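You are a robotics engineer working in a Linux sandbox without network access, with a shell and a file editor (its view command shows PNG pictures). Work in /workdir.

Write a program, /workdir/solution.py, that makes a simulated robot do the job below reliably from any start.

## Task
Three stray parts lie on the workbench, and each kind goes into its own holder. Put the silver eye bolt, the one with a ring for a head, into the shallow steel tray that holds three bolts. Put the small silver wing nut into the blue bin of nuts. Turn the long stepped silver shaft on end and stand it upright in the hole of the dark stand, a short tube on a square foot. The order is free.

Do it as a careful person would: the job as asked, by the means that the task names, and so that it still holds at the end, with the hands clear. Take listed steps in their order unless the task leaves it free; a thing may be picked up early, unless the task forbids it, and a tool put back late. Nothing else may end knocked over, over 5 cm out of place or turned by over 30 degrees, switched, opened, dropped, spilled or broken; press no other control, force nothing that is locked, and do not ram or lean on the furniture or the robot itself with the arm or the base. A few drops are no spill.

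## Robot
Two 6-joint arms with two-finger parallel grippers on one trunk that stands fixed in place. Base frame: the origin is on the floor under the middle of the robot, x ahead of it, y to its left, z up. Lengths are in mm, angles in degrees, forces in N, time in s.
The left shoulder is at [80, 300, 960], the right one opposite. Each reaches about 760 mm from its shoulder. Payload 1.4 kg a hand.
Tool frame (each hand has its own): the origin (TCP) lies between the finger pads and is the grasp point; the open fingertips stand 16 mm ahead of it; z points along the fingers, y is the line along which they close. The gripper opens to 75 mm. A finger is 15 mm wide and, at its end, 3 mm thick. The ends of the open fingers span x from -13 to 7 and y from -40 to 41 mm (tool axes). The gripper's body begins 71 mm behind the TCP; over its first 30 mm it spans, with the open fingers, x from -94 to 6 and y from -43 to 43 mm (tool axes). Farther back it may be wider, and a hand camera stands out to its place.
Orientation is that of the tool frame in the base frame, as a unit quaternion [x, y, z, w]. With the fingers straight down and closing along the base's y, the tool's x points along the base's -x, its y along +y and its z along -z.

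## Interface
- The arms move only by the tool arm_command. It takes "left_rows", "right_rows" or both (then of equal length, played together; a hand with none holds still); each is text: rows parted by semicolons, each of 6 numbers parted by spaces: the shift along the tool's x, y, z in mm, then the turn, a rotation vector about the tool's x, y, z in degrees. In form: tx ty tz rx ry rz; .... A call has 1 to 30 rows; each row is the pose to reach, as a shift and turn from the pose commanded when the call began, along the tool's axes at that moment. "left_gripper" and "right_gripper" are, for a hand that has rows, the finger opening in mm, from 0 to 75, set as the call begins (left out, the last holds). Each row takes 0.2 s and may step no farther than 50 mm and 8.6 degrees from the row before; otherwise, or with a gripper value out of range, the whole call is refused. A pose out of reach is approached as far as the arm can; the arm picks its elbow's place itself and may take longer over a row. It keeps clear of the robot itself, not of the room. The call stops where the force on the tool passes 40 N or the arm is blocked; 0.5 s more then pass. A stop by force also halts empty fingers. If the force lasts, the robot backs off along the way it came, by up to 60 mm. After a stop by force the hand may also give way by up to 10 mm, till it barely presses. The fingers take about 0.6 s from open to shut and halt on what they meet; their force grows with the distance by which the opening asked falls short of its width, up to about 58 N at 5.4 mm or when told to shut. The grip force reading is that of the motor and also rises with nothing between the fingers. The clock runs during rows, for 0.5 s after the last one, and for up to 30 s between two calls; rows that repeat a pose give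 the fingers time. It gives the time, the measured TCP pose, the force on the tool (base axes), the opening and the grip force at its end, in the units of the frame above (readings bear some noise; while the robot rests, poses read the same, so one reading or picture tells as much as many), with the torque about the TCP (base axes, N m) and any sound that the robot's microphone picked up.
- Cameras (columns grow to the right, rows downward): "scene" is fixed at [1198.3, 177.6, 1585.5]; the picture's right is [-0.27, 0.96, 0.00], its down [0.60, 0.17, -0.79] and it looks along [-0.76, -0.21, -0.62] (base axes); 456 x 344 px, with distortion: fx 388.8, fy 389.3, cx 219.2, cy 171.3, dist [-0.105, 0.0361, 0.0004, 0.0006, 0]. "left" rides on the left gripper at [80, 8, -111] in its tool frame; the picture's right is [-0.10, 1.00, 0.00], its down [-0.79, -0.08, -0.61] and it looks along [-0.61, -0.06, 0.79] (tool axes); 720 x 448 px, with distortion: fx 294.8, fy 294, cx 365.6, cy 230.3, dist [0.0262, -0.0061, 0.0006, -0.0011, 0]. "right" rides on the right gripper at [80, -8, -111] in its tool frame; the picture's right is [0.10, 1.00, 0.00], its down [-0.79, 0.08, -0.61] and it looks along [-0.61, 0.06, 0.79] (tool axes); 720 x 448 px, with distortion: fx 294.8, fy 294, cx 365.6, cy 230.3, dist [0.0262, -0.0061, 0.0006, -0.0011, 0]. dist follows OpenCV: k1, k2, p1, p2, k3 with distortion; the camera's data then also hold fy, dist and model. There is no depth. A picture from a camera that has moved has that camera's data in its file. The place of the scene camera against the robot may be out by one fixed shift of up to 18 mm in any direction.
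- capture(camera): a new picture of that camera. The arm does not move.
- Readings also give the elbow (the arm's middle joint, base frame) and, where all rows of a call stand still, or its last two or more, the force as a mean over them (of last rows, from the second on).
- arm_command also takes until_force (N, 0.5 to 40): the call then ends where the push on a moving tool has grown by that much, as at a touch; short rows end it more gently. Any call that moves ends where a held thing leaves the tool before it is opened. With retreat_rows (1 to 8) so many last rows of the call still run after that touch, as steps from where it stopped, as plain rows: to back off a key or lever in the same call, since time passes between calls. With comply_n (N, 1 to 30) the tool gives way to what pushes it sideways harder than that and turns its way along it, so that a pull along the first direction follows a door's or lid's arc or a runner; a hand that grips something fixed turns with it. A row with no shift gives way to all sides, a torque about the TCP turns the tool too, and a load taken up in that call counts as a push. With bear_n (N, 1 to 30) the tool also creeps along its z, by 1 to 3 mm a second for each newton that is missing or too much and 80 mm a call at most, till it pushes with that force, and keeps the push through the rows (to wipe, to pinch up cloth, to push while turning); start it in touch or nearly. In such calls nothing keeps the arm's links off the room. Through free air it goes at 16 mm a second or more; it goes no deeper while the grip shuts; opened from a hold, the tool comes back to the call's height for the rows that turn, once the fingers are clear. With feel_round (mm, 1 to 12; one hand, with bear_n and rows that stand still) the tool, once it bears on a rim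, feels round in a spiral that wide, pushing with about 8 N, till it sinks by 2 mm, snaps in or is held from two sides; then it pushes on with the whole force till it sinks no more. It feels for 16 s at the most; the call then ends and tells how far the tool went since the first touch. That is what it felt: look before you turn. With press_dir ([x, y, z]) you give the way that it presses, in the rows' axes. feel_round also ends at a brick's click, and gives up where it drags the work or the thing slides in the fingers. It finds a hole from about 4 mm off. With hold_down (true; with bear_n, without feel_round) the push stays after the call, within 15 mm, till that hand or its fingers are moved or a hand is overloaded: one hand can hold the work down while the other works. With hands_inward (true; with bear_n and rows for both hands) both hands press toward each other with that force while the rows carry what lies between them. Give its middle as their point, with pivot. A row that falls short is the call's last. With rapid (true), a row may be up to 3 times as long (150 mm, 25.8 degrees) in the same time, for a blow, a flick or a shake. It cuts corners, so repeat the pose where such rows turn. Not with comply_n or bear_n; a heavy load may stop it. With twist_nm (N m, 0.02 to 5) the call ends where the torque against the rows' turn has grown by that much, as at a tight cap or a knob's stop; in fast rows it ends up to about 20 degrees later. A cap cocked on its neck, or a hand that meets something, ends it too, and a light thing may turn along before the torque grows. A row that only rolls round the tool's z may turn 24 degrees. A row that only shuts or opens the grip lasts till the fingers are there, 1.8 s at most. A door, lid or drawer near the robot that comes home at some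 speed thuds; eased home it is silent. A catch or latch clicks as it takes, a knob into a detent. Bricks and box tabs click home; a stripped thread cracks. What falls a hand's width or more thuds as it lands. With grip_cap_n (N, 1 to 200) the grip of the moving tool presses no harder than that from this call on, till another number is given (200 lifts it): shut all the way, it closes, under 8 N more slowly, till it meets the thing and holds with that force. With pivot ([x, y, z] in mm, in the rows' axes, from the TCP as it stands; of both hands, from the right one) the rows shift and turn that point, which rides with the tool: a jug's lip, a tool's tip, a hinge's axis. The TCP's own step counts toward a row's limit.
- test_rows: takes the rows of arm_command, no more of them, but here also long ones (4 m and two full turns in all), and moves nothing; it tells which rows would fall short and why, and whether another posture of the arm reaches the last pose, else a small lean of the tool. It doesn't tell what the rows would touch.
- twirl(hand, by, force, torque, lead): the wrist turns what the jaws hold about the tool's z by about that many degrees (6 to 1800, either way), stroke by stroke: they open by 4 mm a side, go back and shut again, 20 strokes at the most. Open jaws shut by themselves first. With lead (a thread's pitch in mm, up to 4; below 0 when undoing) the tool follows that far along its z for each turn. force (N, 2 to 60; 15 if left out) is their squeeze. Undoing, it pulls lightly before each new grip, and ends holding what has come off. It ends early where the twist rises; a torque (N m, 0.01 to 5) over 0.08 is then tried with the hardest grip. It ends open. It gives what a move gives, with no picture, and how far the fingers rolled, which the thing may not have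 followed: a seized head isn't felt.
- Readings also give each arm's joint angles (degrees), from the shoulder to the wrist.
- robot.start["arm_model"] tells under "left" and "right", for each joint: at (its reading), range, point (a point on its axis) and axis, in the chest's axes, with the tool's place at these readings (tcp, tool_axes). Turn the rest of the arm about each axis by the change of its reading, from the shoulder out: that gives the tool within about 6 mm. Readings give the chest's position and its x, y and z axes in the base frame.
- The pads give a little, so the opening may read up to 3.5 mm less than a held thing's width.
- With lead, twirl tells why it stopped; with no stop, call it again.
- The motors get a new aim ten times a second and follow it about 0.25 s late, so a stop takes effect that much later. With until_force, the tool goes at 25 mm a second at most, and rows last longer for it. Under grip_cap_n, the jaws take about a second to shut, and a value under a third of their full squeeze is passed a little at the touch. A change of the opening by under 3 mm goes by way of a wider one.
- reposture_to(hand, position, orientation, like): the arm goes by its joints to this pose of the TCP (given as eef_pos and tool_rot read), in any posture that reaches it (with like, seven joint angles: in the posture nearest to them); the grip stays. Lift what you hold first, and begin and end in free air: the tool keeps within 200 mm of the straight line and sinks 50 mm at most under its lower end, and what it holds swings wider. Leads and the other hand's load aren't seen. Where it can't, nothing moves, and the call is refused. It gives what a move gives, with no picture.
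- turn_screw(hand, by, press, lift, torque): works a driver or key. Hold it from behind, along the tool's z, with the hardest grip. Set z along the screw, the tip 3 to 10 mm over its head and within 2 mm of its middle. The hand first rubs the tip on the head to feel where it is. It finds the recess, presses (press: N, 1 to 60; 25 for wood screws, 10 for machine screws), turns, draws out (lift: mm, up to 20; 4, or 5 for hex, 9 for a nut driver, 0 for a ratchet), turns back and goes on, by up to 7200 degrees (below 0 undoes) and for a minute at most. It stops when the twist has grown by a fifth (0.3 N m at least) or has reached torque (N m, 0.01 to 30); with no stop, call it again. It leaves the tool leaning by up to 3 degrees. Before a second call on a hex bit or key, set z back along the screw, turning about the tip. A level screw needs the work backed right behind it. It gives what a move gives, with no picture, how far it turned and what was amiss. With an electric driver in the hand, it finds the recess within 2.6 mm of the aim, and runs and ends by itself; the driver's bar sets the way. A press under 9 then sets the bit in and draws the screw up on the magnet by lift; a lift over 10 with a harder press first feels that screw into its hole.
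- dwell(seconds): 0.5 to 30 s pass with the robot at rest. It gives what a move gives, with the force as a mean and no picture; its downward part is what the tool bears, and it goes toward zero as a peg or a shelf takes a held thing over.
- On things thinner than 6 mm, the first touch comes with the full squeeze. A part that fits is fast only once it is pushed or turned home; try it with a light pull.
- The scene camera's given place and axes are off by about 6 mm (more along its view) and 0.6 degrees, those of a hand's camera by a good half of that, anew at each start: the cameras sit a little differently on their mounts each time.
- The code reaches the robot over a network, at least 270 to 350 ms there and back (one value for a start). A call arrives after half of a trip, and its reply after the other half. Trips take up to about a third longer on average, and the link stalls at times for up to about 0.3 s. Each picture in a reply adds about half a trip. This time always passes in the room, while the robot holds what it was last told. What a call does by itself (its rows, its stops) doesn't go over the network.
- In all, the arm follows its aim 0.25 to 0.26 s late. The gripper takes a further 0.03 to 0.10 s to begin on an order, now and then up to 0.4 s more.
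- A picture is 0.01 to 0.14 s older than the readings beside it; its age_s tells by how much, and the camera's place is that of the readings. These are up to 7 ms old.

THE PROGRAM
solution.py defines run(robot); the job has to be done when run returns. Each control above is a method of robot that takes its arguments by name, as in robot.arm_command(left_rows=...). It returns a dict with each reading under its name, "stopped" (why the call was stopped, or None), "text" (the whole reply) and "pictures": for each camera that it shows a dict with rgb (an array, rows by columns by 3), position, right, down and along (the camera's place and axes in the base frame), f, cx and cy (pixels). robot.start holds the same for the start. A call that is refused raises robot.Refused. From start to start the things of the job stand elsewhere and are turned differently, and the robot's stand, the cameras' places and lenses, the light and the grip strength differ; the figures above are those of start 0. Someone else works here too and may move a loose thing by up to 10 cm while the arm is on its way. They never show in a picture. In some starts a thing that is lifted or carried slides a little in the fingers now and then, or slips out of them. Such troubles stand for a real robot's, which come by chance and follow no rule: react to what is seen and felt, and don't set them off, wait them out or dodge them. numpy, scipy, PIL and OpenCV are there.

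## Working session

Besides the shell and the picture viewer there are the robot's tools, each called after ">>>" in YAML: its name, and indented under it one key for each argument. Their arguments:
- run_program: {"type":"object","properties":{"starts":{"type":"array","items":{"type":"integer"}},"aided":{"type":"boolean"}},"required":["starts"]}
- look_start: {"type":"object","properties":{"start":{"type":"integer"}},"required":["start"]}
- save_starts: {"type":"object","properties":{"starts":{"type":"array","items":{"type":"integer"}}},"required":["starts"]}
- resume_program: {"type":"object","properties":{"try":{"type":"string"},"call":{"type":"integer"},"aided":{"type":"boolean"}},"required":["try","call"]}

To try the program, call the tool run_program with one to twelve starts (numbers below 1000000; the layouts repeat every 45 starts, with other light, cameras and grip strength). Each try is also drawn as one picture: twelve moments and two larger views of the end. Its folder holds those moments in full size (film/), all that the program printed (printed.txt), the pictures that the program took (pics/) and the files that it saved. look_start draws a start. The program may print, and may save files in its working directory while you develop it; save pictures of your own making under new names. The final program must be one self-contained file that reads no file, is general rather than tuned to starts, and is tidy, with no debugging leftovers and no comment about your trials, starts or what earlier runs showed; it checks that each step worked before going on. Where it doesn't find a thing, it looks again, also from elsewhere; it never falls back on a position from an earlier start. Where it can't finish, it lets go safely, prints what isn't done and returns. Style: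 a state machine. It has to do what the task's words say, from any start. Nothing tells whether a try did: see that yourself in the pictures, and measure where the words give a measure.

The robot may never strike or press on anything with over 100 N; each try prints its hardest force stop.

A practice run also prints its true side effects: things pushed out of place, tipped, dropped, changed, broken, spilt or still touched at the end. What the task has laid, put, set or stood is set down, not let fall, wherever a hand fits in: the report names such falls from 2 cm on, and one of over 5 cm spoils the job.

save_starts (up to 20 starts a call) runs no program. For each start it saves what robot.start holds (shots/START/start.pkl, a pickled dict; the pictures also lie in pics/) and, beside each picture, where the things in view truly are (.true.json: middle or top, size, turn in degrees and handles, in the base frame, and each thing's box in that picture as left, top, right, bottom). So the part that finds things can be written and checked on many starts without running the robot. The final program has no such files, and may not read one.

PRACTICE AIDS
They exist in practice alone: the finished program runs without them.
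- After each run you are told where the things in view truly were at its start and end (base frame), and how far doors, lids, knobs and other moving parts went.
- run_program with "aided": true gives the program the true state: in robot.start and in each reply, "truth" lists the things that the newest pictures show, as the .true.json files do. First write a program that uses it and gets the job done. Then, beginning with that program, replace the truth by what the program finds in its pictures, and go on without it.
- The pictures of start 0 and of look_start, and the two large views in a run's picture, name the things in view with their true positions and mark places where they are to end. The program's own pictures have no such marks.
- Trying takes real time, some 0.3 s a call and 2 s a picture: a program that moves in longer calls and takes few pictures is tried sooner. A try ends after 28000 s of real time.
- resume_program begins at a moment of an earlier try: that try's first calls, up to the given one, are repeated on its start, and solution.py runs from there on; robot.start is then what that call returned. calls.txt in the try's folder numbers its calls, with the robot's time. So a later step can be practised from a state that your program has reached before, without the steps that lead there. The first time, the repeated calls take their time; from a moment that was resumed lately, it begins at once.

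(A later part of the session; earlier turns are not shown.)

```bash
cd /workdir && cat src/00_head.py src/10_geometry.py src/20_arm.py src/60_motion.py
```

```text
"""Puts an eye bolt into its tray, a wing nut into its bin and a shaft into its stand.

Every picture is registered on the grain of the bench top. That gives the true place of its
camera and, picture by picture, calibrates the arms. Things are found by fitting their shapes to
the pictures, moves are planned against those shapes, and a state machine (class Job) leads each
part from the search to the final check. Lengths are in mm and angles in degrees.
"""
import copy
from dataclasses import dataclass, replace
from functools import cached_property, lru_cache

import cv2
import numpy as np
from scipy.optimize import least_squares
from scipy.spatial.transform import Rotation

BENCH = 860.0
AREA = (440, 900, -480, 480)
UP = np.array([0.0, 0.0, 1.0])
SIDES = ("left", "right")
# ---------------------------------------------------------------- geometry

def turn(axis, degrees):
    """Rotation matrices about coordinate axis 0, 1 or 2."""
    angle = np.radians(np.asarray(degrees, float))
    matrix = np.zeros(angle.shape + (3, 3))
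    i, j = (axis + 1) % 3, (axis + 2) % 3
    matrix[..., axis, axis] = 1
    matrix[..., i, i] = matrix[..., j, j] = np.cos(angle)
    matrix[..., j, i] = np.sin(angle)
    matrix[..., i, j] = -np.sin(angle)
    return matrix


def spin(vector):
    return Rotation.from_rotvec(vector, degrees=True).as_matrix()


def spin_of(matrix):
    return Rotation.from_matrix(matrix).as_rotvec(degrees=True)


def length(vectors):
    return np.linalg.norm(vectors, axis=-1)


def table(*columns):
    """All combinations of the given values, one array for each column."""
    return [grid.ravel().astype(float) for grid in np.meshgrid(*columns, indexing="ij")]


def blur(image, sigma):
    return cv2.GaussianBlur(image, (0, 0), sigma)


class Frame:
    """One rigid placement, or an array of them."""

    def __init__(self, origin=(0, 0, 0), axes=np.eye(3)):
        origin, axes = np.asarray(origin, float), np.asarray(axes, float)
        shape = np.broadcast_shapes(origin.shape[:-1], axes.shape[:-2])
        self.origin = np.broadcast_to(origin, shape + (3,))
        self.axes = np.broadcast_to(axes, shape + (3, 3))

    def __matmul__(self, other):
        return Frame(self.origin + (self.axes @ other.origin[..., None])[..., 0], self.axes @ other.axes)

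    def __getitem__(self, index):
        return Frame(self.origin[index], self.axes[index])

    def inverse(self):
        axes = np.swapaxes(self.axes, -1, -2)
        return Frame(-(axes @ self.origin[..., None])[..., 0], axes)

    def place(self, points):
        return self.origin[..., None, :] + points @ np.swapaxes(self.axes, -1, -2)

    def shifted(self, shift):
        return Frame(self.origin + shift, self.axes)

    def nudged(self, change):
        """Shifted by change[:3] and turned about its own origin by change[3:], in base axes."""
        return Frame(self.origin + change[..., :3], spin(change[..., 3:]) @ self.axes)

    def change_to(self, other):
        turned = spin_of(other.axes @ np.swapaxes(self.axes, -1, -2))
        return np.concatenate([other.origin - self.origin, turned], -1)

    @property
    def yaw(self):
        return np.degrees(np.arctan2(self.axes[..., 1, 0], self.axes[..., 0, 0]))


def on_bench(x, y, yaw, height=0.0):
    return Frame(np.stack(np.broadcast_arrays(x, y, BENCH + height), -1), turn(2, yaw))


def evolve(cost, tries, spread, rounds, keep=12, brood=25):
    """Minimises cost by varying the best of the tries less and less; gives the best and its cost."""
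    random = np.random.default_rng(len(tries))
    costs = cost(tries)
    for shrink in 0.65 ** np.arange(rounds):
        best = np.argsort(costs)[:keep]
        young = np.repeat(tries[best], brood, 0)
        young = young + random.standard_normal(young.shape) * spread * shrink * random.uniform(0.2, 1.2, (len(young), 1))
        tries, costs = np.vstack([tries[best], young]), np.r_[costs[best], cost(young)]
    return tries[costs.argmin()], costs.min()
# ---------------------------------------------------------------- arm model

OPEN = 75.0
FINGER_DEPTHS = (1.5, 7, 14, 23, 34, 46, 60, 72)


def hand_balls():
    """The hand as balls in the tool's frame: x, y, z, radius, and the share of the opening in y."""
    balls = []
    for depth in FINGER_DEPTHS:
        radius = 1.5 + depth / 8
        back = np.interp(depth, (0, 66, 76), (-8, -62, -94)) + radius
        for x in np.linspace(5.5 - radius, back, 2 + int((-radius - back) / max(9, 2 * radius))):
            balls += [(x, side * radius, 16 - depth, radius, side / 2) for side in (1, -1)]
    balls += [(1, side * (depth / 4 - 2), 16 - depth, 5, side / 2) for depth in range(36, 77, 8) for side in (1, -1)]
    balls += [(x, y, -86, 16, 0) for x in (-83, -57, -31, -5) for y in (-31, 0, 31)]
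    balls += [(-44, 0, z, 31, 0) for z in (-118, -145, -175)]
    balls += [(x, 0, -121, 7, 0) for x in range(0, 75, 12)]
    return np.array(balls)


def travel_between(first, second):
    """Roughly how far the hand's parts travel between joint vectors."""
    return length((second - first) * (9, 9, 6, 4, 3, 2))


def with_elbow(q, elbow):
    """Joint vectors with another elbow angle and the wrist in the same direction."""
    return q + (elbow - q[..., 2:3]) * (0, -0.5, 1, -0.5, 0, 0)


class Arm:
    """Kinematics of one arm and the errors between its readings and its true pose.

    Joint vectors hold azimuth, shoulder, elbow, wrist pitch, wrist side and roll. The errors are
    six joint offsets, three sags under gravity, the tool's shift in the start pose and the camera's seat.
    """

    USUAL = np.r_[0, -0.6, -0.25, 0, 0, 0, 0.6, 0.25, 0.2, 0, 0, -0.7, np.zeros(6)]
    SPREAD = np.r_[0.5, 0.5, 0.5, 3, 2, 2.5, 0.25, 0.2, 0.15, 2.5, 2.5, 2, 3.5, 3.5, 3.5, 0.3, 0.3, 0.3]
    LEVER, DAMPING = 240, 11
    HAND = hand_balls()

    def __init__(self, start, side):
        model = start["arm_model"][side]
        chest = np.array(start["chest position"])
        point = np.array(model["point"]) + chest
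        tool = Frame(model["tcp"] + chest, spin(spin_of(np.array(model["tool_axes"]).T)))
        roll_axis = np.array(model["axis"][6])
        wrist = point[6] + roll_axis * ((point[5] - point[6]) @ roll_axis)
        self.side = side
        self.base = np.array([point[0, 0], point[0, 1], point[1, 2]])
        self.offset = length(point[1] - self.base)
        self.links = length([point[3] - point[1], point[4] - point[3], wrist - point[4]])
        self.hand = tool.axes.T @ (tool.origin - wrist)
        used = [0, 1, 3, 4, 5, 6]
        self.limits = np.array(model["range"])[used]
        self.limits[1:5] += (self.joints(tool) - np.array(model["at"])[used])[1:5, None]
        self.limits[2, 0] = 0
        self.camera = self.read(start).inverse() @ camera_frame(start["pictures"][side])
        self.home = self.joints(self.read(start))
        self.errors = self.USUAL.copy()
        self.fingertips = None

    def read(self, reply):
        return Frame(reply[self.side + "_eef_pos"], Rotation.from_quat(reply[self.side + "_tool_rot"]).as_matrix())

    def chain(self, q):
        """Elbow, pitch joint and wrist as points, and the axes of the wrist's first link."""
        lean = np.cumsum(q[..., 1:4], -1)
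        out = self.offset + np.cumsum(np.sin(np.radians(lean)) * self.links, -1)
        up = np.cumsum(np.cos(np.radians(lean)) * self.links, -1)
        azimuth = np.radians(q[..., :1])
        points = self.base + np.stack([out * np.cos(azimuth), out * np.sin(azimuth), up], -1)
        return points, turn(2, q[..., 0]) @ turn(1, lean[..., 2])

    def tool(self, q):
        points, axes = self.chain(q)
        return Frame(points[..., 2, :], axes @ turn(0, q[..., 4]) @ turn(2, q[..., 5])) @ Frame(self.hand)

    def joints(self, tool):
        """Inverse of tool(); out of reach, the elbow comes out negative."""
        wrist = tool.origin - tool.axes @ self.hand - self.base
        azimuth = np.arctan2(wrist[..., 1], wrist[..., 0])
        local = turn(2, -np.degrees(azimuth)) @ tool.axes
        lean = np.arctan2(local[..., 0, 2], local[..., 2, 2]) % (2 * np.pi)
        side = -np.arcsin(np.clip(local[..., 1, 2], -1, 1))
        roll = np.arctan2(local[..., 1, 0], local[..., 1, 1])
        upper, fore, last = self.links
        out = length(wrist[..., :2]) - self.offset - last * np.sin(lean)
        up = wrist[..., 2] - last * np.cos(lean)
        cosine = (out ** 2 + up ** 2 - upper ** 2 - fore ** 2) / (2 * upper * fore)
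        elbow = np.arccos(np.clip(cosine, -1, 1)) - np.sqrt(2 * np.maximum(cosine - 1, 0))
        shoulder = np.arctan2(out, up) - np.arctan2(fore * np.sin(elbow), upper + fore * np.cos(elbow))
        return np.degrees(np.stack([azimuth, shoulder, elbow, lean - shoulder - elbow, side, roll], -1))

    def jacobian(self, q):
        """For each joint: how it shifts and turns the tool, the turn counted as a shift at the end of a lever."""
        points, axes = self.chain(q)
        tool, across = self.tool(q), axes[..., 1]
        shoulder = self.base + self.offset * np.cross(across, UP)
        pivots = np.stack([self.base + 0 * across, shoulder, *np.moveaxis(points, -2, 0), points[..., 2, :]], -2)
        turns = np.stack([UP + 0 * across, across, across, across, axes[..., 0], tool.axes[..., 2]], -2)
        return np.concatenate([np.cross(turns, tool.origin[..., None, :] - pivots), self.LEVER * turns], -1)

    @staticmethod
    def offsets(q, errors):
        lever = np.sin(np.radians(np.cumsum(q[..., 1:4], -1)))
        moment = lever @ np.array([[0.6, 0, 0], [0.5, 1, 0], [0.15, 0.3, 1]])
        offsets = np.zeros(np.shape(q)) + errors[:6]
        offsets[..., 1:4] += moment * errors[6:9]
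        return offsets

    def bend(self, q, errors):
        """Degrees by which the joints differ from their readings: their offsets, and a fixed shift of the tool."""
        read, bent = self.tool(np.array([self.home, self.home + self.offsets(self.home, errors)])).origin
        jacobian = self.jacobian(q)
        normal = jacobian @ np.swapaxes(jacobian, -1, -2) + self.DAMPING ** 2 * np.eye(6)
        shift = np.linalg.solve(normal, jacobian[..., :3] @ (errors[9:12] + read - bent)[:, None])[..., 0]
        return self.offsets(q, errors) + np.degrees(shift)

    def true_tool(self, q, errors=None):
        return self.tool(q + self.bend(q, self.errors if errors is None else errors))

    def reach_for(self, tool):
        """The joint readings that bring the tool truly nearest to a pose, and the degrees that the elbow has to spare.

        As the arm straightens, the elbow's bend grows so that its product with the reading stays about the same.
        """
        q = true = self.joints(tool)
        elbow = true[..., 2:3]
        for _ in range(3):
            q = with_elbow(q, np.maximum(q[..., 2:3], np.maximum(elbow / 2, 10)))
            bend = self.bend(q, self.errors)
            product = (bend * q)[..., 2:3]
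            square = elbow * abs(elbow) - 4 * product
            spare = np.sign(square) * np.sqrt(abs(square))
            q = with_elbow(true - bend, np.maximum((elbow + spare) / 2, np.sqrt(np.maximum(product, 0))))
        return q, spare[..., 0]

    def true_joints(self, tool):
        return self.reach_for(tool)[0]

    def seat(self, errors=None):
        return self.camera.nudged((self.errors if errors is None else errors)[12:])

    def slack(self, tool):
        """Degrees to the nearest joint limit; the elbow counts a third, as it gives little reach."""
        (q, spare), true = self.reach_for(tool), self.joints(tool)
        room = np.minimum(np.minimum(q, true) - self.limits[:, 0], self.limits[:, 1] - np.maximum(q, true))
        room[..., 2] = np.minimum(room[..., 2], spare) / 3
        return room.min(-1)

    def balls(self, tool, opening, held=None):
        """The hand, its camera, the arm and what it holds at these true poses, as middles and radii of balls."""
        joints, axes = self.chain(self.joints(tool))
        hand = self.HAND[:, :3] + np.outer(self.HAND[:, 4], (0, opening, 0))
        camera = self.camera.origin + (7, 0, -9)
        motors = Frame(joints[..., 2, :], axes).place(np.array([(-68.0, 0, -4), (-45, 0, -50), (0, 0, -74)]))
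        share = np.linspace(0, 1, 7)[:, None]
        shoulder = np.broadcast_to(self.base, joints[..., :1, :].shape)
        links = [joints[..., :1, :] * (1 - share) + end * share for end in (joints[..., 1:2, :], shoulder)]
        load, load_radii = (np.zeros((0, 3)), []) if held is None else held.balls
        middles = np.concatenate([tool.place(np.vstack([hand, camera, load])), motors, *links], -2)
        return middles, np.r_[self.HAND[:, 3], 17, load_radii, 38, 30, 40, np.full(14, 38)]
# ---------------------------------------------------------------- moving

class Stopped(Exception):
    """A move was refused or ended early."""


class Hand:
    """Drives one soft arm along joint paths, leading it by what a load pulls it down."""

    STIFFNESS = np.radians([80, 80, 80, 10, 10, 10]) * 1000
    FRICTION = np.array([0.25, 0.7, -0.5, -0.45, -0.35, 0.33])
    MOST_SAG, LEAST_ELBOW = 65, 6

    def __init__(self, robot, side):
        self.robot, self.side = robot, side
        self.arm = Arm(robot.start, side)
        self.reply = robot.start
        self.command = self.arm.read(self.reply)
        self.goal = self.q
        self.trim = np.zeros(6)
        self.held, self.weight = None, 0.0

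    @property
    def q(self):
        return self.arm.joints(self.arm.read(self.reply))

    @property
    def tool(self):
        return self.arm.true_tool(self.q)

    @property
    def width(self):
        return self.reply[self.side + "_gripper_width"]

    @property
    def balls(self):
        return self.arm.balls(self.tool, self.width)

    def sag(self, q):
        """Degrees by which each joint gives way to the load."""
        if not self.weight:
            return 0.0
        load = Frame(self.held.centre)
        moved = self.arm.tool(q[..., None, :] + 0.01 * np.eye(6)) @ load
        drop = (self.arm.tool(q) @ load).origin[..., 2:] - moved.origin[..., 2]
        return self.weight * drop / np.radians(0.01) / self.STIFFNESS

    def within_limits(self, q):
        q = with_elbow(q, np.maximum(q[..., 2:3], self.LEAST_ELBOW))
        return np.clip(q, self.arm.limits[:, 0] + 0.5, self.arm.limits[:, 1] - 0.5)

    def play(self, aims, opening=None):
        """Aims at joint vectors in turn: as rows, or one by one where the load's sag would count as a block."""
        aims = self.within_limits(aims)
        poses = self.arm.tool(aims)
        count = np.argmax(np.r_[length(self.arm.tool(aims + self.sag(aims)).origin - poses.origin) > self.MOST_SAG, True])
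        for first in range(0, count, 30):
            self.send_rows(poses[first:min(first + 30, count)], opening)
        for pose in poses[count:]:
            if length(self.command.change_to(pose)) > 0.01:
                self.send_pose(pose)

    def send_rows(self, poses, opening):
        rows = self.command.inverse() @ poses
        text = "; ".join(" ".join(f"{value:.3f}" for value in row) for row in np.c_[rows.origin, spin_of(rows.axes)])
        grip = {} if opening is None else {self.side + "_gripper": float(opening)}
        self.send(self.robot.arm_command, poses[-1], **{self.side + "_rows": text}, **grip)
        if "out of reach" in self.reply["text"]:
            self.send_pose(poses[-1])

    def send_pose(self, pose):
        self.send(self.robot.reposture_to, pose, hand=self.side, position=pose.origin.tolist(),
                  orientation=Rotation.from_matrix(pose.axes).as_quat().tolist(),
                  like=list(self.reply[self.side + "_joint angles"]))

    def send(self, control, command, **arguments):
        try:
            self.reply = control(**arguments)
        except self.robot.Refused as refusal:
            raise Stopped(refusal) from refusal
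        self.command = command
        if self.reply["stopped"]:
            raise Stopped(self.reply["stopped"])

    def spaced(self, corners, step):
        """Joint vectors along straight joint moves through the corners, one for each row."""
        rows = []
        for first, second in zip(corners, corners[1:]):
            tools = self.arm.tool(np.linspace(first, second, 9))
            change = tools[:-1].change_to(tools[1:])
            count = 8 * max(length(change[:, :3]).max() / step, length(change[:, 3:]).max() / min(7, step / 3))
            rows.extend(np.linspace(first, second, int(count) + 2)[1:])
        return np.array(rows)

    def aim(self, q):
        return q + self.trim - self.sag(q)

    def follow(self, path, step=35, opening=None):
        """Moves through joint vectors, about step mm a row."""
        aims = self.spaced([self.arm.joints(self.command), *self.aim(self.spaced([self.goal, *path], step))], step + 5)
        self.goal = path[-1]
        self.play(np.vstack([aims, aims[-1]]), opening)

    def move(self, tools, step=15):
        """Moves through one or more true tool poses."""
        self.follow(self.arm.true_joints(tools).reshape(-1, 6), step)

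    def miss(self):
        """Shift and turn from the tool's pose to its goal."""
        return self.arm.tool(self.q).change_to(self.arm.tool(self.goal))

    def steady(self):
        """Waits a moment while the tool reads far above its goal."""
        for _ in range(3):
            if self.miss()[2] > -20:
                break
            self.fingers(None)

    def correct(self, gain=0.8, share=(1, 1, 1, 0.5, 0.5, 0.5)):
        """Aims further beyond the goal by what the tool misses it."""
        miss = np.clip(self.miss() * share, -20, 20)
        self.trim += gain * (self.arm.joints(self.arm.tool(self.q).nudged(miss)) - self.q)

    def settle(self, tolerance=1.2, tries=4):
        for _ in range(tries):
            if length(self.miss() * (1, 1, 0.4, 0.7, 0.7, 0.7)) < tolerance:
                break
            self.correct()
            self.play(np.tile(self.aim(self.goal), (2, 1)))

    def tremble(self):
        """A dying tremor about the aim, which frees the joints from their friction."""
        self.play(self.aim(self.goal) + np.outer((2.2, -1.9, 1.5, -1.1, 0.6, 0, 0), self.FRICTION))

    def fingers(self, opening):
        self.play(np.tile(self.arm.joints(self.command), (5, 1)), opening)

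    def bear(self, weight):
        """Takes up a load's weight or gives it off, without leaving the place."""
        self.weight = weight
        self.follow([self.goal], 20)

    def relax(self):
        """Makes the present pose the goal, so that the arm presses on nothing."""
        self.trim = np.zeros(6)
        self.goal = self.q
        self.follow([self.goal])

    def resume(self):
        """Takes up the present pose anew after a stop, which leaves the robot's own aim unknown."""
        self.trim, self.goal = np.zeros(6), self.q
        self.send_pose(self.arm.tool(self.within_limits(self.aim(self.goal))))
```

```bash
cd /workdir && cat src/50_plan.py; cat dev/tail.py
```

```text
# ---------------------------------------------------------------- planning

@dataclass(eq=False)
class Pinch:
    """How a thing may be gripped across the x axis of a site on it, and which grips suit its job best.

    A choice of grip holds the place along that axis, heading, tilt, bank and how far the tool stays back.
    The fields give the opening before and the widths in the grip, the limits of the choice, and an extra cost.
    """
    opening: float
    widths: tuple
    along: tuple
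    bite: float
    askew: float
    bank: float = 0.0
    back: float = 0.0
    ideals: tuple = ((8, 0, 28, 0, 0), (8, 180, 28, 0, 0), (8, 0, 44, 0, 0), (8, 180, 44, 0, 0))
    site: Frame = Frame()
    risk: float = 0.0

    @property
    def ranges(self):
        return [self.along, (-90, 270), (-35, 50), (-self.bank, self.bank), (0, self.back)]

    @property
    def loose(self):
        return self.widths[1] + 6


PINCHES = {
    "eye bolt": Pinch(40, (4, 10), (5, 22), 12, 27),
    "wing nut": Pinch(44, (7, 16), (0, 0), 9, 32),
    "shaft": Pinch(46, (23, 38), (-8, 3), 1, 2, 10, 7, (
        (2, 180, -8, 0, 0), (2, 180, -8, -3, 0), (-2, 180, -3, -2, 4), (-8, 180, 6, -2, 7), (-8, 180, -1, -2, 7)))}
SHIFT_PINCHES = {
    "eye bolt": [PINCHES["eye bolt"], Pinch(24, (4, 10), (0, 30), 12, 15, 25, risk=3)]
    + [Pinch(50, (27, 36), (0, 0), 12, 8, site=Frame((-26.3, 0, 0), turn(2, yaw)), risk=2) for yaw in (-30, 0, 30)],
    "wing nut": [PINCHES["wing nut"], Pinch(24, (7, 16), (0, 0), 9, 12, 25, risk=3),
                 Pinch(56, (30, 43), (0, 0), 9, 8, site=Frame(axes=turn(2, 90)), risk=3)],
    "shaft": [PINCHES["shaft"], Pinch(42, (21, 28), (58, 80), 2, 3, 15)],
    "bin": [Pinch(44, (1, 8), (-half, half), 6, 3, 3, site=Frame((x, y, 113), turn(2, yaw)))
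            for x, y, yaw, half in ((0, 114, 0, 48), (72, 0, 90, 85), (-72, 0, 90, 85))]}
HOLDERS = {"eye bolt": "tray", "wing nut": "bin", "shaft": "stand"}
GRIP, REST = np.s_[..., :5], np.s_[..., 5:]
HOLE_BOTTOM, HOLE_DEPTH, HOLE_PLAY = 8.0, 40.0, 2.6
MOST_SLIDE, MOST_LEAN = 17.0, 9.0
SOUND, HOPELESS = 8.0, 40.0


def attitude(heading, tilt, bank=0.0):
    """Axes of a tool that points down, tilted towards a heading and banked about it."""
    return turn(2, heading) @ turn(0, bank) @ turn(1, 180 - tilt)


def lowest_tip(tools, opening):
    tips = np.array([(x, side * (opening / 2 + 2), 16) for x in (-8, 5.5) for side in (1, -1)])
    return tools.place(tips)[..., 2].min(-1)


def raised(frames, heights):
    return frames.shifted(np.multiply.outer(heights, UP))


def shortfall(value, wanted, unit):
    return (np.maximum(wanted - value, 0) / unit) ** 2


def upright(stand, heading, height, lean=0.0):
    """Poses of the shaft with its round end at a height over the bottom of the stand's hole, leant to the heading."""
    hole = Frame(stand.pose.origin, turn(2, heading) @ turn(1, 90 + lean))
    return raised(hole, HOLE_BOTTOM + height) @ SHAFT_FOOT.inverse()


def seating(choice):
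    """Heading, the way left to slide and lean of the shaft when it is let go; the more it leans, the less deep it gets."""
    lean = np.clip(choice[..., 2], 0, MOST_LEAN)
    rest = np.maximum(np.clip(choice[..., 1], 0, MOST_SLIDE), HOLE_DEPTH - HOLE_PLAY / np.radians(lean + 0.01))
    return choice[..., 0], rest, lean


def grip_poses(thing, pinch, choice):
    """Tool poses for choices of grip, the thing as it then lies in the tool, and the cost of each."""
    along, heading, tilt, bank, back = np.moveaxis(choice, -1, 0)
    along, bank, back = np.clip(along, *pinch.along), np.clip(bank, -pinch.bank, pinch.bank), np.clip(back, 0, pinch.back)
    straight = np.round(heading / 180) * 180
    middle = np.stack(np.broadcast_arrays(along, *thing.shape.centre[1:]), -1)
    tools = [thing.pose @ pinch.site @ Frame(middle, attitude(angle, tilt, bank)) @ Frame(np.multiply.outer(-pinch.bite - back, UP))
             for angle in (heading, straight)]
    rise = np.maximum(thing.pose.origin[..., 2] - lowest_tip(tools[0], pinch.opening), 0)
    cost = ((heading - straight) / pinch.askew) ** 4 + (tilt / 42) ** 4 + (rise / 4) ** 2 + (bank / 15) ** 2 + (back / 8) ** 2
    return raised(tools[0], rise), Thing(thing.shape, raised(tools[1], rise).inverse() @ thing.pose), cost + pinch.risk


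class Planner:
    """Rates and chooses the poses and paths of one arm among the things and the other arm.

    Paths and viewpoints also keep above a floor: the bench, or the top of things whose place is not known.
    """

    def __init__(self, arm, things, other_arm, bench, floor):
        self.arm, self.other_arm, self.bench, self.floor = arm, other_arm, bench, floor
        self.obstacles = [Thing(replace(thing.shape, solids=thing.shape.solids[1:]), thing.pose)
                          if thing.shape in CONTENTS else thing for thing in things]
        self.random = np.random.default_rng(0)

    def gaps(self, middles, radii):
        """Distances of balls from the nearest thing, as far as they are small."""
        low = middles[..., 2] - radii < BENCH + 240
        points = middles[low]
        nearest = np.full(len(points), 80.0)
        for thing in self.obstacles:
            near = np.flatnonzero(abs(points[:, 0] - thing.pose.origin[0]) < thing.shape.reach + 45)
            near = near[abs(points[near, 1] - thing.pose.origin[1]) < thing.shape.reach + 45]
            nearest[near] = np.minimum(nearest[near], thing.distance(points[near]))
        gaps = np.full(low.shape, 80.0)
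        gaps[low] = nearest
        return gaps - radii

    def strain(self, tools):
        return shortfall(self.arm.slack(tools), 7, 2.2)

    def cost(self, tools, opening, loads=()):
        """Cost of working poses, with loads given as balls, for nearness to things and to the joints' limits."""
        cost = self.strain(tools)
        fair = cost < 12
        middles, radii = self.arm.balls(tools[fair], opening)
        gaps = [np.minimum(self.gaps(middles, radii), middles[..., 2] - BENCH - radii + 14 * (radii < 5))]
        gaps = np.concatenate(gaps + [self.gaps(places[fair], sizes) for places, sizes in loads], -1)
        crowding = shortfall(gaps, 11, 4) + 3 * np.maximum(3 - gaps, 0)
        cost[fair] += np.minimum((crowding ** 3).sum(-1) ** (1 / 3), 100)
        return cost + 100 * ~fair

    def clearances(self, tools, opening, held=None):
        """Least distances of the arm and its load from the things, from the floor and from the other arm."""
        middles, radii = self.arm.balls(tools, opening, held)
        floor = np.where(middles[..., 0] + radii > AREA[0], self.floor, BENCH)
        stout, (others, sizes) = (radii > 10) | (radii < 2), self.other_arm
        between = [(length(middles[..., stout, :] - other) - radii[stout]).min(-1) - size - 15
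                   for other, size in zip(others, sizes) if not 2 <= size <= 10]
        return np.array([self.gaps(middles, radii).min(-1), (middles[..., 2] - floor - radii).min(-1), np.min(between, 0)])

    def scatter(self, ranges, count):
        low, high = np.array(ranges, float).T
        return self.random.uniform(low, high, (count, len(low))), (high - low) / 9

    def taking(self, part, pinch, choice):
        tools, held, cost = grip_poses(part, pinch, choice)
        tips = Arm.HAND[Arm.HAND[:, 3] < 3]
        *closing, (places, radii) = [(tools.place(tips[:, :3] + np.outer(tips[:, 4], (0, width, 0))), tips[:, 3])
                                     for width in np.linspace(pinch.widths[0], pinch.opening, 4)]
        cost += shortfall((part.distance(places) - radii).min(-1), 7, 1.5)
        return tools, held, cost + self.cost(tools, pinch.opening, closing)

    def laying(self, held, box, choice):
        """Tool poses that lay a held part into a box, for choices of x, y, heading, tilt, bank and fall."""
        shape, opening = held.shape, PINCHES[held.shape.name].loose
        x, y = np.clip(choice[:, :2], 15 - box.shape.floor[:2], box.shape.floor[:2] - 15).T
        heading, tilt, bank, fall = choice[:, 2:].T
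        floor = box.pose.origin[2] + box.shape.floor[2]
        tools = Frame(box.pose.place(np.c_[x, y, x * 0]), attitude(heading, tilt, bank))
        tools = tools.shifted(tools.origin - held.at(tools).centre)
        middles, radii = held.at(tools).balls
        lowest = np.minimum(lowest_tip(tools, opening) + 2, (middles[..., 2] - radii).min(-1))
        tools = raised(tools, floor + np.maximum(fall, 0) - lowest)
        part = held.at(tools)
        drop = part.centre[:, 2] - floor - shape.centre[2]
        flat = Frame(part.centre - np.outer(drop, UP), turn(2, part.pose.yaw)) @ Frame(-np.array(shape.centre))
        cost = shortfall(-drop, 0, 14) + (bank / 45) ** 2
        return tools, cost + self.cost(tools, opening, [part.balls, Thing(shape, flat).balls])

    def standing(self, held, stand, choice):
        """Tool poses that stand the held shaft in its hole, for choices of seating."""
        heading, rest, lean = seating(choice)
        tools = upright(stand, heading, rest, lean) @ held.pose.inverse()
        hover = raised(tools, HOLE_DEPTH + 10 - rest)
        cost = rest / 8 + lean / 3 + (lean / 5) ** 2 + (self.arm.joints(tools)[:, 4] / 60) ** 2
        return tools, cost + self.cost(tools, PINCHES["shaft"].opening) + self.strain(hover)

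    def placing(self, held, holder, choice):
        """Tool poses that put a held part into its holder, and their cost."""
        return (self.standing if holder.shape is STAND else self.laying)(held, holder, choice)

    def place_choices(self, holder):
        if holder.shape is STAND:
            return self.scatter([(0, 360), (-10, MOST_SLIDE), (-MOST_LEAN, MOST_LEAN + 2)], 6000)
        x, y = holder.shape.floor[:2] - 15
        return self.scatter([(-x, x), (-y, y), (-130, 130), (-25, 60), (-40, 40), (-20, 40)], 15000)

    def place(self, held, holder, near=None):
        """The best choice for putting a held part into its holder, anywhere or near a given one, and its cost."""
        tries, spread = self.place_choices(holder)
        if near is not None:
            tries, spread = near + self.random.standard_normal((300, len(near))) * spread / 6, spread / 4
        return evolve(lambda choice: self.placing(held, holder, choice)[1], tries, spread, 9, 20, 20)

    def grips(self, thing, pinch):
        """A hundred promising choices of grip, the best first, their spread and their least cost."""
        tries, spread = self.scatter(pinch.ranges, 4000)
        tries[:, 1] = np.round(tries[:, 1] / 180) * 180 + self.random.normal(0, pinch.askew, len(tries))
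        spread[1] = pinch.askew / 2
        costs = self.taking(thing, pinch, tries)[2]
        return tries[np.argsort(costs)[:100]], spread, costs.min()

    def ideals(self, part, holder):
        """The ideal grips on a part, each with the cost of putting the part so held into its holder."""
        pinch = PINCHES[part.shape.name]
        grips = np.array(pinch.ideals, float)
        return [(grip, self.place(grip_poses(part, pinch, grip)[1], holder)[1]) for grip in grips]

    def job(self, part, holder):
        """The best choices of grip and of place for bringing a part to its holder, and their cost."""
        pinch = PINCHES[part.shape.name]

        def whole(choice):
            held, cost = self.taking(part, pinch, choice[GRIP])[1:]
            torque = part.shape.weight * (choice[:, 0] - part.shape.centre[0])
            return cost + (torque / 60) ** 2 + self.placing(held, holder, choice[REST])[1]

        grips, grip_spread, least = self.grips(part, pinch)
        if least > HOPELESS:
            return None, np.inf
        places, spread = self.place_choices(holder)
        which = np.arange(len(places)) % len(grips)
        held, costs = self.taking(part, pinch, grips)[1:]
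        costs = costs[which] + self.placing(Thing(part.shape, held.pose[which]), holder, places)[1]
        tries = np.c_[grips[which], places][np.argsort(costs)[:40]]
        return evolve(whole, tries, np.r_[grip_spread, spread], 11, 30, 20)

    def pinches(self, part):
        """The two best ways of gripping a part in order to shift it."""
        return sorted(SHIFT_PINCHES[part.shape.name], key=lambda pinch: self.grips(part, pinch)[2])[:2]

    def shift(self, part, pinch, taker, ideals):
        """The best choices of grip and of x, y and yaw for moving a part to where the taker grips it well."""
        dragged, final = part.shape is SHAFT, PINCHES[part.shape.name]
        least_rest = min(rest for grip, rest in ideals)
        ideals = [(grip, rest - least_rest) for grip, rest in ideals if rest < least_rest + 4]

        def whole(choice):
            held, cost = self.taking(part, pinch, choice[GRIP])[1:]
            there = Thing(part.shape, slide(part.pose, choice[REST]))
            cost += self.cost(there.pose @ held.pose.inverse(), pinch.opening, [there.balls])
            cost += np.min([taker.taking(there, final, np.tile(grip, (len(choice), 1)))[2] + rest for grip, rest in ideals], 0)
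            margin = self.bench.margin(there.balls[0]).min(-1)
            cost += shortfall(margin, 25 if dragged else 35, 8) + shortfall(margin, 14, 0.5)
            for share in (0.25, 0.5, 0.75) if dragged else ():
                passing = Thing(part.shape, slide(part.pose, choice[REST] * share))
                cost += shortfall(self.gaps(*passing.balls).min(-1), 0, 1)
            return cost + length(choice[REST] * (1, 1, 2)) / (40 if dragged else 200)

        grips, grip_spread, least = self.grips(part, pinch)
        if least > HOPELESS:
            return None, np.inf
        most = np.array((90, 120, 50) if dragged else (150, 220, 90))
        moves, spread = self.scatter(np.c_[-most, most], 2000)
        moves *= self.random.uniform(0.2, 1, (len(moves), 1))
        tries = np.c_[grips[np.arange(len(moves)) % len(grips)], moves]
        return evolve(whole, tries, np.r_[grip_spread, spread], 9, 15, 20)

    def draw(self, box, pinch, move):
        """The best choice of grip for sliding a box by x, y and yaw, and its cost."""
        there = Thing(box.shape, slide(box.pose, move))

        def whole(choice):
            tools, held, cost = self.taking(box, pinch, choice)
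            middles, radii = self.arm.balls(tools, pinch.opening)
            cost += shortfall((box.distance(middles) - radii).min(-1), 10, 3)
            return cost + self.cost(there.pose @ held.pose.inverse(), pinch.opening)

        choice, cost = evolve(whole, *self.grips(box, pinch)[:2], 8)
        return np.r_[choice, move], cost + shortfall(self.gaps(*there.balls).min(), 5, 2)

    def way_out(self, tool, opening, held, height):
        """Tool poses from a working pose up by a height, along the roomiest of several ways.

        A load is kept from the bench's edge, the farther the higher it is, in case it slips.
        """
        back, lean, inward = table((0, 0.4, 0.8), (0, 0.06, 0.12, 0.2), (0, 0.5, 1) if held else (0,))
        steps = np.linspace(0, height, 9)[:, None, None]
        outward = (tool.origin - self.arm.base) * (1, 1, 0)
        way = UP + np.outer(back, tool.axes[:, 2] * (1, 1, 0)) / min(tool.axes[2, 2], -0.5) + np.outer(inward, (1, 0, 0))
        swing = steps * np.outer(lean, np.cross(outward / length(outward), UP))
        tools = Frame(tool.origin + steps * way, spin(swing.reshape(-1, 3)).reshape(9, -1, 3, 3) @ tool.axes)
        cost = self.cost(tools, opening, [held.at(tools).balls] if held else [])
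        if held and not held.shape.weight:
            cost += shortfall(held.at(tools).centre[..., 0] - self.bench.edge, 25 + steps[..., 0], 25)
        return tools[:, np.argmin(cost.mean(0) + lean + 0.2 * abs(back - 0.4) + 0.4 * inward)]

    def route(self, start, end, opening, held):
        """Corners of a path between two joint vectors, and whether it is clear.

        It is lifted at the shoulder as far as is needed, and takes other detours where that is not enough.
        """
        def corners(detours):
            path = np.tile([start, start, end, end], (len(detours), 1, 1))
            low, high = np.minimum(self.arm.limits[:, 0] + 5, path[:, 1:3]), np.maximum(self.arm.limits[:, 1] - 5, path[:, 1:3])
            path[:, 1:3] = np.clip(path[:, 1:3] + detours.reshape(-1, 2, 6), low, high)
            return path

        def survey(detours):
            path = corners(detours)
            legs = travel_between(path[:, :-1], path[:, 1:]) + 1e-6
            run = np.linspace(0, legs.sum(-1), 33)[..., None] - legs.cumsum(-1) + legs
            q = start + (np.clip(run / legs, 0, 1)[..., None] * np.diff(path, axis=1)).sum(-2)
            return self.clearances(self.arm.true_tool(q), opening, held), legs.sum(-1)

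        def cost(detours):
            gaps, way = survey(detours)
            return (shortfall(gaps, 35, 8) + shortfall(gaps, 15, 1)).sum(0).mean(0) * (1 + way / 200) + way / 300

        def is_clear(detour, wanted):
            gaps = survey(detour[None])[0][..., 0]
            log("route", detour, gaps.min(1), gaps[:, 0], gaps[:, -1])
            return all(gaps.min(1) > np.minimum(gaps[:, [0, -1]].min(1) - 3, wanted))

        tries = np.zeros((36, 12))
        tries[:, 1], tries[:, 7] = table(*[(0, -4, -9, -15, -22, -30)] * 2)
        detour = tries[cost(tries).argmin()]
        if not is_clear(detour, 20):
            spread = np.tile((12, 10, 15, 25, 20, 35), 2)
            tries = np.vstack([tries, detour + self.random.standard_normal((150, 12)) * spread])
            detour = evolve(cost, tries, spread / 2, 5, 6, 15)[0]
        return corners(detour[None])[0, 1:], is_clear(detour, 6)

    def viewpoint(self, start, points, distance, slope, earlier):
        """A tool pose near a start whose camera sees the points from about that far and steep, unlike earlier views; its cost."""
        middle = points.mean(0)

        def cameras(choice):
            bearing, steep, far, roll, up, side = choice.T
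            sight = turn(2, bearing) @ turn(1, 90 + steep)
            aside = turn(2, roll) @ turn(0, -np.clip(up, 12, 26)) @ turn(1, np.clip(side, -25, 25))
            return Frame(middle - sight[..., 2] * far[:, None], sight @ aside)

        def cost(choice):
            camera = cameras(choice)
            tools = camera @ self.arm.seat().inverse()
            cost = self.strain(tools) + ((choice[:, 1] - slope) / 25) ** 2 + ((choice[:, 2] - distance) / 80) ** 2
            cost += travel_between(start, self.arm.joints(tools)) / 500
            sight = (camera.origin - middle) / abs(choice[:, 2:3])
            for view in earlier:
                cost += 5 * np.exp(4 * (sight @ (view.camera.origin - middle) / length(view.camera.origin - middle) - 1))
            fair = np.argsort(cost)[:400]
            eyes = camera.origin[fair, None]
            hidden = np.any([thing.hides(points + 0 * eyes, eyes) & (thing.distance(points) > 1) for thing in self.obstacles], 0)
            hidden = hidden.mean(-1)
            others, sizes = self.other_arm
            beside = length(np.cross(others - middle, sight[fair, None])) - sizes
            hidden += np.any((beside < 10) & (sight[fair] @ (others - middle).T > 45), -1)
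            cost[fair] += 15 * hidden + shortfall(self.clearances(tools[fair], OPEN).min(0), 35, 6) - 1000
            return cost + 1000

        tries, spread = self.scatter([(-130, 130), (10, 88), (distance - 50, distance + 150), (-180, 180), (12, 26), (-25, 25)], 8000)
        choice, least = evolve(cost, tries, spread / 2, 4, 8, 20)
        return cameras(choice[None])[0] @ self.arm.seat().inverse(), least


import sys, os, io, pickle, traceback; sys.path.insert(0,'/workdir/dev')
from proxy import Proxy
CONFIG={}; exec(open('/workdir/dev/config.py').read(),CONFIG)
def show(a):
    if isinstance(a,Thing): return f"<{a.centre[0]:.1f} {a.centre[1]:.1f} {a.centre[2]:.0f} y{a.pose.yaw:.0f} m{a.match:.2f} v{len(a.views)}>"
    if isinstance(a,(float,np.floating)): return f"{a:.2f}"
    return a
def named():
    G=globals(); d={k:v for k,v in G.items() if isinstance(v,(Shape,Pinch)) or (isinstance(v,type) and v.__module__==Job.__module__)}
    d.update({'P:'+k:v for k,v in PINCHES.items()}); d['PROXY']=PROXY; return d
def checkpoint(job,state):
    ids={id(v):k for k,v in named().items()}; os.makedirs('ck',exist_ok=True)
    big={id(getattr(v,a)):a for v in job.world.views+job.world.calibration.views for a in ('rgb','depth','wood')}
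    class P(pickle.Pickler):
        def persistent_id(s,o):
            if id(o) in big:
                f=os.path.abspath(f'ck/a{id(o)}.npz')
                if not os.path.exists(f): np.savez_compressed(f,o)
                return f
            return ids.get(id(o))
    with open(f'ck/{PROXY.count():03d}_{state}.pkl','wb') as f: P(f).dump((job,state))
def restore(path):
    d=named()
    class U(pickle.Unpickler):
        def persistent_load(s,k): return np.load(k)['arr_0'] if k.startswith('/') else d[k]
    return U(open(path,'rb')).load()
def log(*a):
    PROXY.note('>',*map(show,a))
    if a[0]=='STATE':
        if PROXY.count()>CONFIG.get('CAP',420): PROXY.note('> CAP'); raise KeyboardInterrupt
        if a[1]==CONFIG.get('STOP') and PROXY.count()>PROXY.base: raise KeyboardInterrupt
        if a[1] not in('survey','rise'): checkpoint(JOB,a[1])
    if 'hook' in CONFIG: CONFIG['hook'](globals(),*a)
def run(robot):
    global PROXY,JOB
    PROXY=Proxy(robot)
    try:
        if CONFIG.get('RESUME'):
            PROXY.base=int(os.path.basename(CONFIG['RESUME'])[:3]); JOB,state=restore(CONFIG['RESUME']); JOB.rise=getattr(JOB,CONFIG.get('STATE') or state)
            for h in JOB.hands: h.reply=robot.start
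        else:
            JOB=Job(PROXY)
            if CONFIG.get('ORDER'): JOB.waiting=list(CONFIG['ORDER'])
        if 'before' in CONFIG: CONFIG['before'](globals())
        JOB.run()
    except KeyboardInterrupt: pass
    except Exception: PROXY.note(traceback.format_exc()); raise
    finally: PROXY.save()
```

```bash
cd /workdir && cat build.py && python build.py final && wc solution.py && python -m pyflakes solution.py 2>&1 | head; grep -n "log" solution.py | head; cat dev/proxy.py; cat dev/verdict.py
```

```text
import glob,sys,re
text='\n\n'.join(open(f).read().strip('\n')+'\n' for f in sorted(glob.glob('/workdir/src/*.py')))
open('/workdir/dev/core.py','w').write(text+'\n\ndef log(*a): pass\n')
if 'final' in sys.argv: open('/workdir/solution.py','w').write(re.sub(r'(?m)^ *log\(.*\n','',text))
else: open('/workdir/solution.py','w').write(text+open('/workdir/dev/tail.py').read())
  2162  12501 106344 solution.py
python3.13: No module named pyflakes
488:        return cv2.morphologyEx(depth, cv2.MORPH_OPEN, np.ones((9, 9), np.uint8))
503:        colour = np.log(blur(self.rgb.astype(np.float32), 1.0) + 8)
514:        wood = cv2.morphologyEx(wood.astype(np.uint8), cv2.MORPH_CLOSE, np.ones((3, 3), np.uint8))
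515:        wood = cv2.morphologyEx(wood, cv2.MORPH_OPEN, np.ones((7, 7), np.uint8))
522:        grey = np.log(sum(colours) / 3 + 8)
586:        count, labels = cv2.connectedComponents(cv2.morphologyEx(dark, cv2.MORPH_OPEN, np.ones((7, 7), np.uint8)))
723:    colour = np.log(blur(view.rgb.astype(np.float32), 0.7) + 8)
728:    glare = cv2.morphologyEx((view.rgb.min(-1) > 215).astype(np.uint8), cv2.MORPH_OPEN, np.ones((7, 7), np.uint8))
730:    strange = cv2.morphologyEx(strange, cv2.MORPH_CLOSE, np.ones((3, 3), np.uint8))
741:    colour = np.log(blur(view.rgb.astype(np.float32), 0.7) + 12)
import pickle,time,sys,numpy as np
class Proxy:
    def __init__(s,robot):
        s.r=robot; s.start=robot.start; s.Refused=robot.Refused; s.LOG=[('start',{},robot.start)]; s.f=open('calls.log','w'); s.t=time.time(); s.base=0; s.known={}
    def count(s): return s.base+len(s.LOG)-1
    def note(s,*a):
        with np.printoptions(precision=1,suppress=True,linewidth=200): print(*a,file=s.f,flush=True)
    def __getattr__(s,name):
        def call(**k):
            t=time.time()
            try: r=getattr(s.r,name)(**k)
            except s.Refused as e: s.note(name,'REFUSED',e); raise
            s.LOG.append((name,k,dict(r)))
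            h='left' if ('left_rows' in k or k.get('hand')=='left') else 'right'
            if name=='capture': s.note(f'#{s.count()}',name,k['camera'],f'cpu {t-s.t:.1f}',*s.truth(r))
            else:
                extra=[l for l in r['text'].split('\n') if not l.startswith(('time','left_','right_','chest','left joints','right joints'))]
                s.note(f'#{s.count()}',name[:5],h[0],'n',k.get(h+'_rows','').count(';')+1,{a:b for a,b in k.items() if 'rows' not in a and a not in('orientation','like','position','hand')},'t',r.get('time'),f'cpu {t-s.t:.1f}','pos',r.get(h+'_eef_pos'),'F',r.get(h+'_wrist_force'),'w',r.get(h+'_gripper_width'),r.get(h+'_grasp_force'),*extra,*s.truth(r))
            s.t=time.time()
            return r
        return call
    def truth(s,r):
        T=r.get('truth') or []; T=T.get('things',[]) if isinstance(T,dict) else T; out=[]
        for t in T:
            if t['name'] in ('layshaft','shaft stand','eye bolt','wing nut','bolt tray','parts bin'):
                d='|'+t['name'].split()[-1].replace('layshaft','shaft')+' '+' '.join(f'{v:.0f}' for v in t['centre'])+f" y{t['yaw']:.0f} t{t['tilt']:.0f}"
                if s.known.get(t['name'])!=d: out.append(d); s.known[t['name']]=d
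        return out
    def save(s): pickle.dump(s.LOG,open('log.pkl','wb'))
import sys,re,glob,os,numpy as np
for d in sorted(glob.glob('/workdir/runs/%s*'%sys.argv[1]),key=lambda d:int(d.split('start')[-1])):
    L=open(d+'/calls.log').read(); last={}
    for m in re.finditer(r'\|(\w+) (-?\d+) (-?\d+) (-?\d+) y(-?\d+) t(-?\d+)',L): last[m[1]]=np.array(m.groups()[1:],float)
    def local(a,b):
        if a not in last or b not in last: return None
        v=last[a][:2]-last[b][:2]; t=np.radians(last[b][3]); return (round(v[0]*np.cos(t)+v[1]*np.sin(t)),round(-v[0]*np.sin(t)+v[1]*np.cos(t)),int(last[a][2]))
    b,n,s=local('bolt','tray'),local('nut','bin'),local('shaft','stand')
    ok=[b and abs(b[0])<75 and abs(b[1])<50 and 865<b[2]<885, n and abs(n[0])<74 and abs(n[1])<116 and 865<n[2]<890, s and abs(s[0])<4 and abs(s[1])<4 and s[2]<966] if last else ['?']
    c=lambda k:len(re.findall('> STATE '+k,L))
    print(os.path.basename(d)[4:],'OK' if all(ok) else 'FAIL',b,n,s,'calls',L.count('\n#'),*[f'{k}:{c(k)}' for k,u in(('grasp',4),('look_for',0),('recover',0),('sight',1),('insert',1),('put_back',0)) if c(k)>u],'search:%d'%(len(re.findall('> search',L))-6),'drops',re.findall(r'> drop (-?\d+)',L),'CAP'*('> CAP' in L),'TRACE'*('Traceback' in L))
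```

>>> run_program:
  starts: [53,54]
  aided: false

```text
start 53: the program ran to its end; ended at 560 s after 269 calls; force stops 0; side effects: none; picture: runs/024_start53/film.png
truly, at the start (base frame, mm): eye bolt middle [520.0, 10.0, 864.0], turned 0.0 degrees; bolt tray middle [620.0, 150.0, 874.0], turned 0.0 degrees; wing nut middle [545.0, -46.0, 870.0], turned 176.0 degrees; parts bin middle [647.0, -254.0, 922.0], turned -23.0 degrees; layshaft middle [529.0, 130.0, 876.0], turned -94.0 degrees; shaft stand middle [722.0, 11.0, 884.0], turned -97.0 degrees; nut middle [587.0, -293.0, 868.0], turned -23.0 degrees; nut middle [624.0, -321.0, 868.0], turned 0.0 degrees; flange bolt middle [621.0, 177.0, 872.0], turned 0.0 degrees; flange bolt middle [611.0, 150.0, 872.0], turned 0.0 degrees; nut middle [657.0, -323.0, 868.0], turned 23.0 degrees; flange bolt middle [601.0, 123.0, 872.0], turned 0.0 degrees; right workbench drawer middle [737.0, -199.0, 735.0], slid to 0.0 (shut 0.0, open 565.0); synchro ring middle [785.0, 230.0, 864.0], turned -90.0 degrees; idler gear middle [790.0, 130.0, 874.0], turned -90.0 degrees
truly, at the end (base frame, mm): eye bolt middle [667.0, 151.0, 868.0], turned 58.0 degrees; bolt tray middle [618.0, 155.0, 874.0], turned -3.0 degrees; parts bin middle [647.0, -254.0, 922.0], turned -23.0 degrees; layshaft middle [722.0, 11.0, 963.0], turned -23.0 degrees; shaft stand middle [722.0, 11.0, 884.0], turned -97.0 degrees; nut middle [587.0, -293.0, 868.0], turned -23.0 degrees; nut middle [624.0, -321.0, 868.0], turned 0.0 degrees; flange bolt middle [620.0, 177.0, 871.0], turned 1.0 degrees; flange bolt middle [609.0, 150.0, 871.0], turned 0.0 degrees; flange bolt middle [598.0, 134.0, 871.0], turned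 -8.0 degrees; nut middle [657.0, -323.0, 868.0], turned 23.0 degrees
truly, parts that move: right workbench drawer slides from 0 (shut) to 565 (open) mm: 0 at the start, 0 to 0 on the way, 0 at the end; ball bearing inner race turns from 0 (shut) to 360 (open) degrees: -0 at the start, -0 to -0 on the way, -0 at the end; dowel pin slides from 0 (shut) to 10 (open) mm: 0 at the start, 0 to 0 on the way, 0 at the end
All three parts are in their holders.

start 54: the program ran to its end; ended at 508 s after 226 calls; force stops 0; side effects: none; picture: runs/024_start54/film.png
truly, at the start (base frame, mm): eye bolt middle [629.0, 10.0, 864.0], turned -84.0 degrees; bolt tray middle [670.0, 150.0, 874.0], turned 0.0 degrees; wing nut middle [555.0, -58.0, 870.0], turned -59.0 degrees; parts bin middle [648.0, -285.0, 922.0], turned -161.0 degrees; layshaft middle [579.0, 130.0, 876.0], turned -94.0 degrees; shaft stand middle [725.0, -23.0, 884.0], turned -58.0 degrees; nut middle [595.0, -240.0, 868.0], turned -115.0 degrees; nut middle [602.0, -265.0, 868.0], turned -46.0 degrees; nut middle [614.0, -306.0, 868.0], turned 23.0 degrees; nut middle [621.0, -219.0, 868.0], turned -138.0 degrees; nut middle [636.0, -264.0, 868.0], turned -69.0 degrees; nut middle [644.0, -290.0, 868.0], turned 0.0 degrees; nut middle [667.0, -216.0, 868.0], turned -161.0 degrees; nut middle [676.0, -239.0, 868.0], turned -92.0 degrees; nut middle [692.0, -282.0, 868.0], turned -23.0 degrees; flange bolt middle [671.0, 177.0, 872.0], turned 0.0 degrees
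truly, at the end (base frame, mm): eye bolt middle [630.0, 150.0, 868.0], turned -102.0 degrees; bolt tray middle [675.0, 150.0, 874.0], turned 0.0 degrees; wing nut middle [651.0, -249.0, 874.0], turned 108.0 degrees; parts bin middle [649.0, -285.0, 922.0], turned -162.0 degrees; layshaft middle [726.0, -23.0, 963.0], turned -25.0 degrees; shaft stand middle [725.0, -23.0, 884.0], turned -58.0 degrees; nut middle [603.0, -265.0, 868.0], turned -47.0 degrees; nut middle [596.0, -240.0, 868.0], turned -115.0 degrees; nut middle [615.0, -306.0, 868.0], turned 22.0 degrees; nut middle [636.0, -264.0, 868.0], turned -70.0 degrees; nut middle [622.0, -219.0, 868.0], turned -139.0 degrees; nut middle [645.0, -290.0, 868.0], turned -1.0 degrees; nut middle [668.0, -217.0, 868.0], turned -162.0 degrees; nut middle [677.0, -239.0, 868.0], turned -93.0 degrees; nut middle [693.0, -282.0, 868.0], turned -24.0 degrees; flange bolt middle [674.0, 183.0, 871.0], turned -4.0 degrees
truly, parts that move: ball bearing inner race turns from 0 (shut) to 360 (open) degrees: -0 at the start, -0 to -0 on the way, -0 at the end
All three parts are in their holders.
```

```bash
cd /workdir && ls runs | tail -4 && ls runs/022_start17 && ls runs/022_start17/ck | grep -v '^a' | tail -20; dev/st 022_start17 | grep -Ev 'unmoved|route|found|held' | tail -40
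```

```text
023_start58
023_start62
024_start53
024_start54
calls.log
calls.txt
ck
film.png
printed.txt
solution.py
186_set_aside.pkl
241_let_lie.pkl
249_plan.pkl
250_approach.pkl
252_grasp.pkl
262_look_for.pkl
268_plan.pkl
269_approach.pkl
272_grasp.pkl
278_lift.pkl
280_raise_shaft.pkl
325_sight.pkl
331_put_back.pkl
331_set_aside.pkl
382_let_lie.pkl
390_plan.pkl
391_approach.pkl
393_grasp.pkl
400_lift.pkl
402_raise_shaft.pkl
> STATE plan shaft
> direct left [-3. 179.9 0.5 -7.1 6. 168.8 -8. 10.9] 25.53
> shift left 19.20 left [68.6 180.4 -16.5 -1.2 0. 1. -4.5 -0. ] 0.99
> width 32.10
> STATE raise_shaft shaft
> stand [169. 12.1 9.4] 25.22
> STATE sight shaft
> hanging 0.28 [-7.2 1.4 -10.3 -0.1 1.3 -0. ]
> stand [169.3 7.1 10.1] 182.14
> STATE put_back shaft
> STATE set_aside shaft
> STATE let_lie shaft
> lies <523.1 150.7 876 y-86 m0.32 v3>
> STATE plan shaft
> direct left [-9. 180.1 1.3 -6.5 5.7 168.4 16.2 9.4] 24.85
> shift left 19.51 left [62.9 179.7 -18. -1.1 0. -3.5 -2.2 0.1] 0.97
> width 31.10
> STATE look_for shaft
> search shaft <524.2 150.9 876 y-85 m0.35 v3>
> STATE plan shaft
> direct left [-8.2 180.2 1.2 -7.9 6. 169.8 6.8 9.3] 24.53
> shift left 19.82 left [62.8 179.8 -19.9 -0.4 0. -3.7 -2.4 -0.3] 0.99
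> width 32.70
> STATE raise_shaft shaft
> stand [169.9 0.1 8.9] 21.10
> STATE sight shaft
> hanging 0.29 [-7.5 0. -6.9 0.8 1.9 0.1]
> stand [170.5 3.6 11.1] 175.97
> STATE put_back shaft
> STATE set_aside shaft
> STATE let_lie shaft
> lies <525.2 155.0 876 y-85 m0.32 v3>
> STATE plan shaft
> direct left [-3.1 180.3 -0.1 -6. 7. 167.8 9.5 9.2] 24.43
> shift left 21.09 left [63.1 180.4 -16.6 -1.4 0. -5. -6.3 -0.5] 1.06
> width 32.40
> STATE raise_shaft shaft
> stand [167.7 -7.1 11.4] 22.80
> STATE sight shaft
> CAP
```

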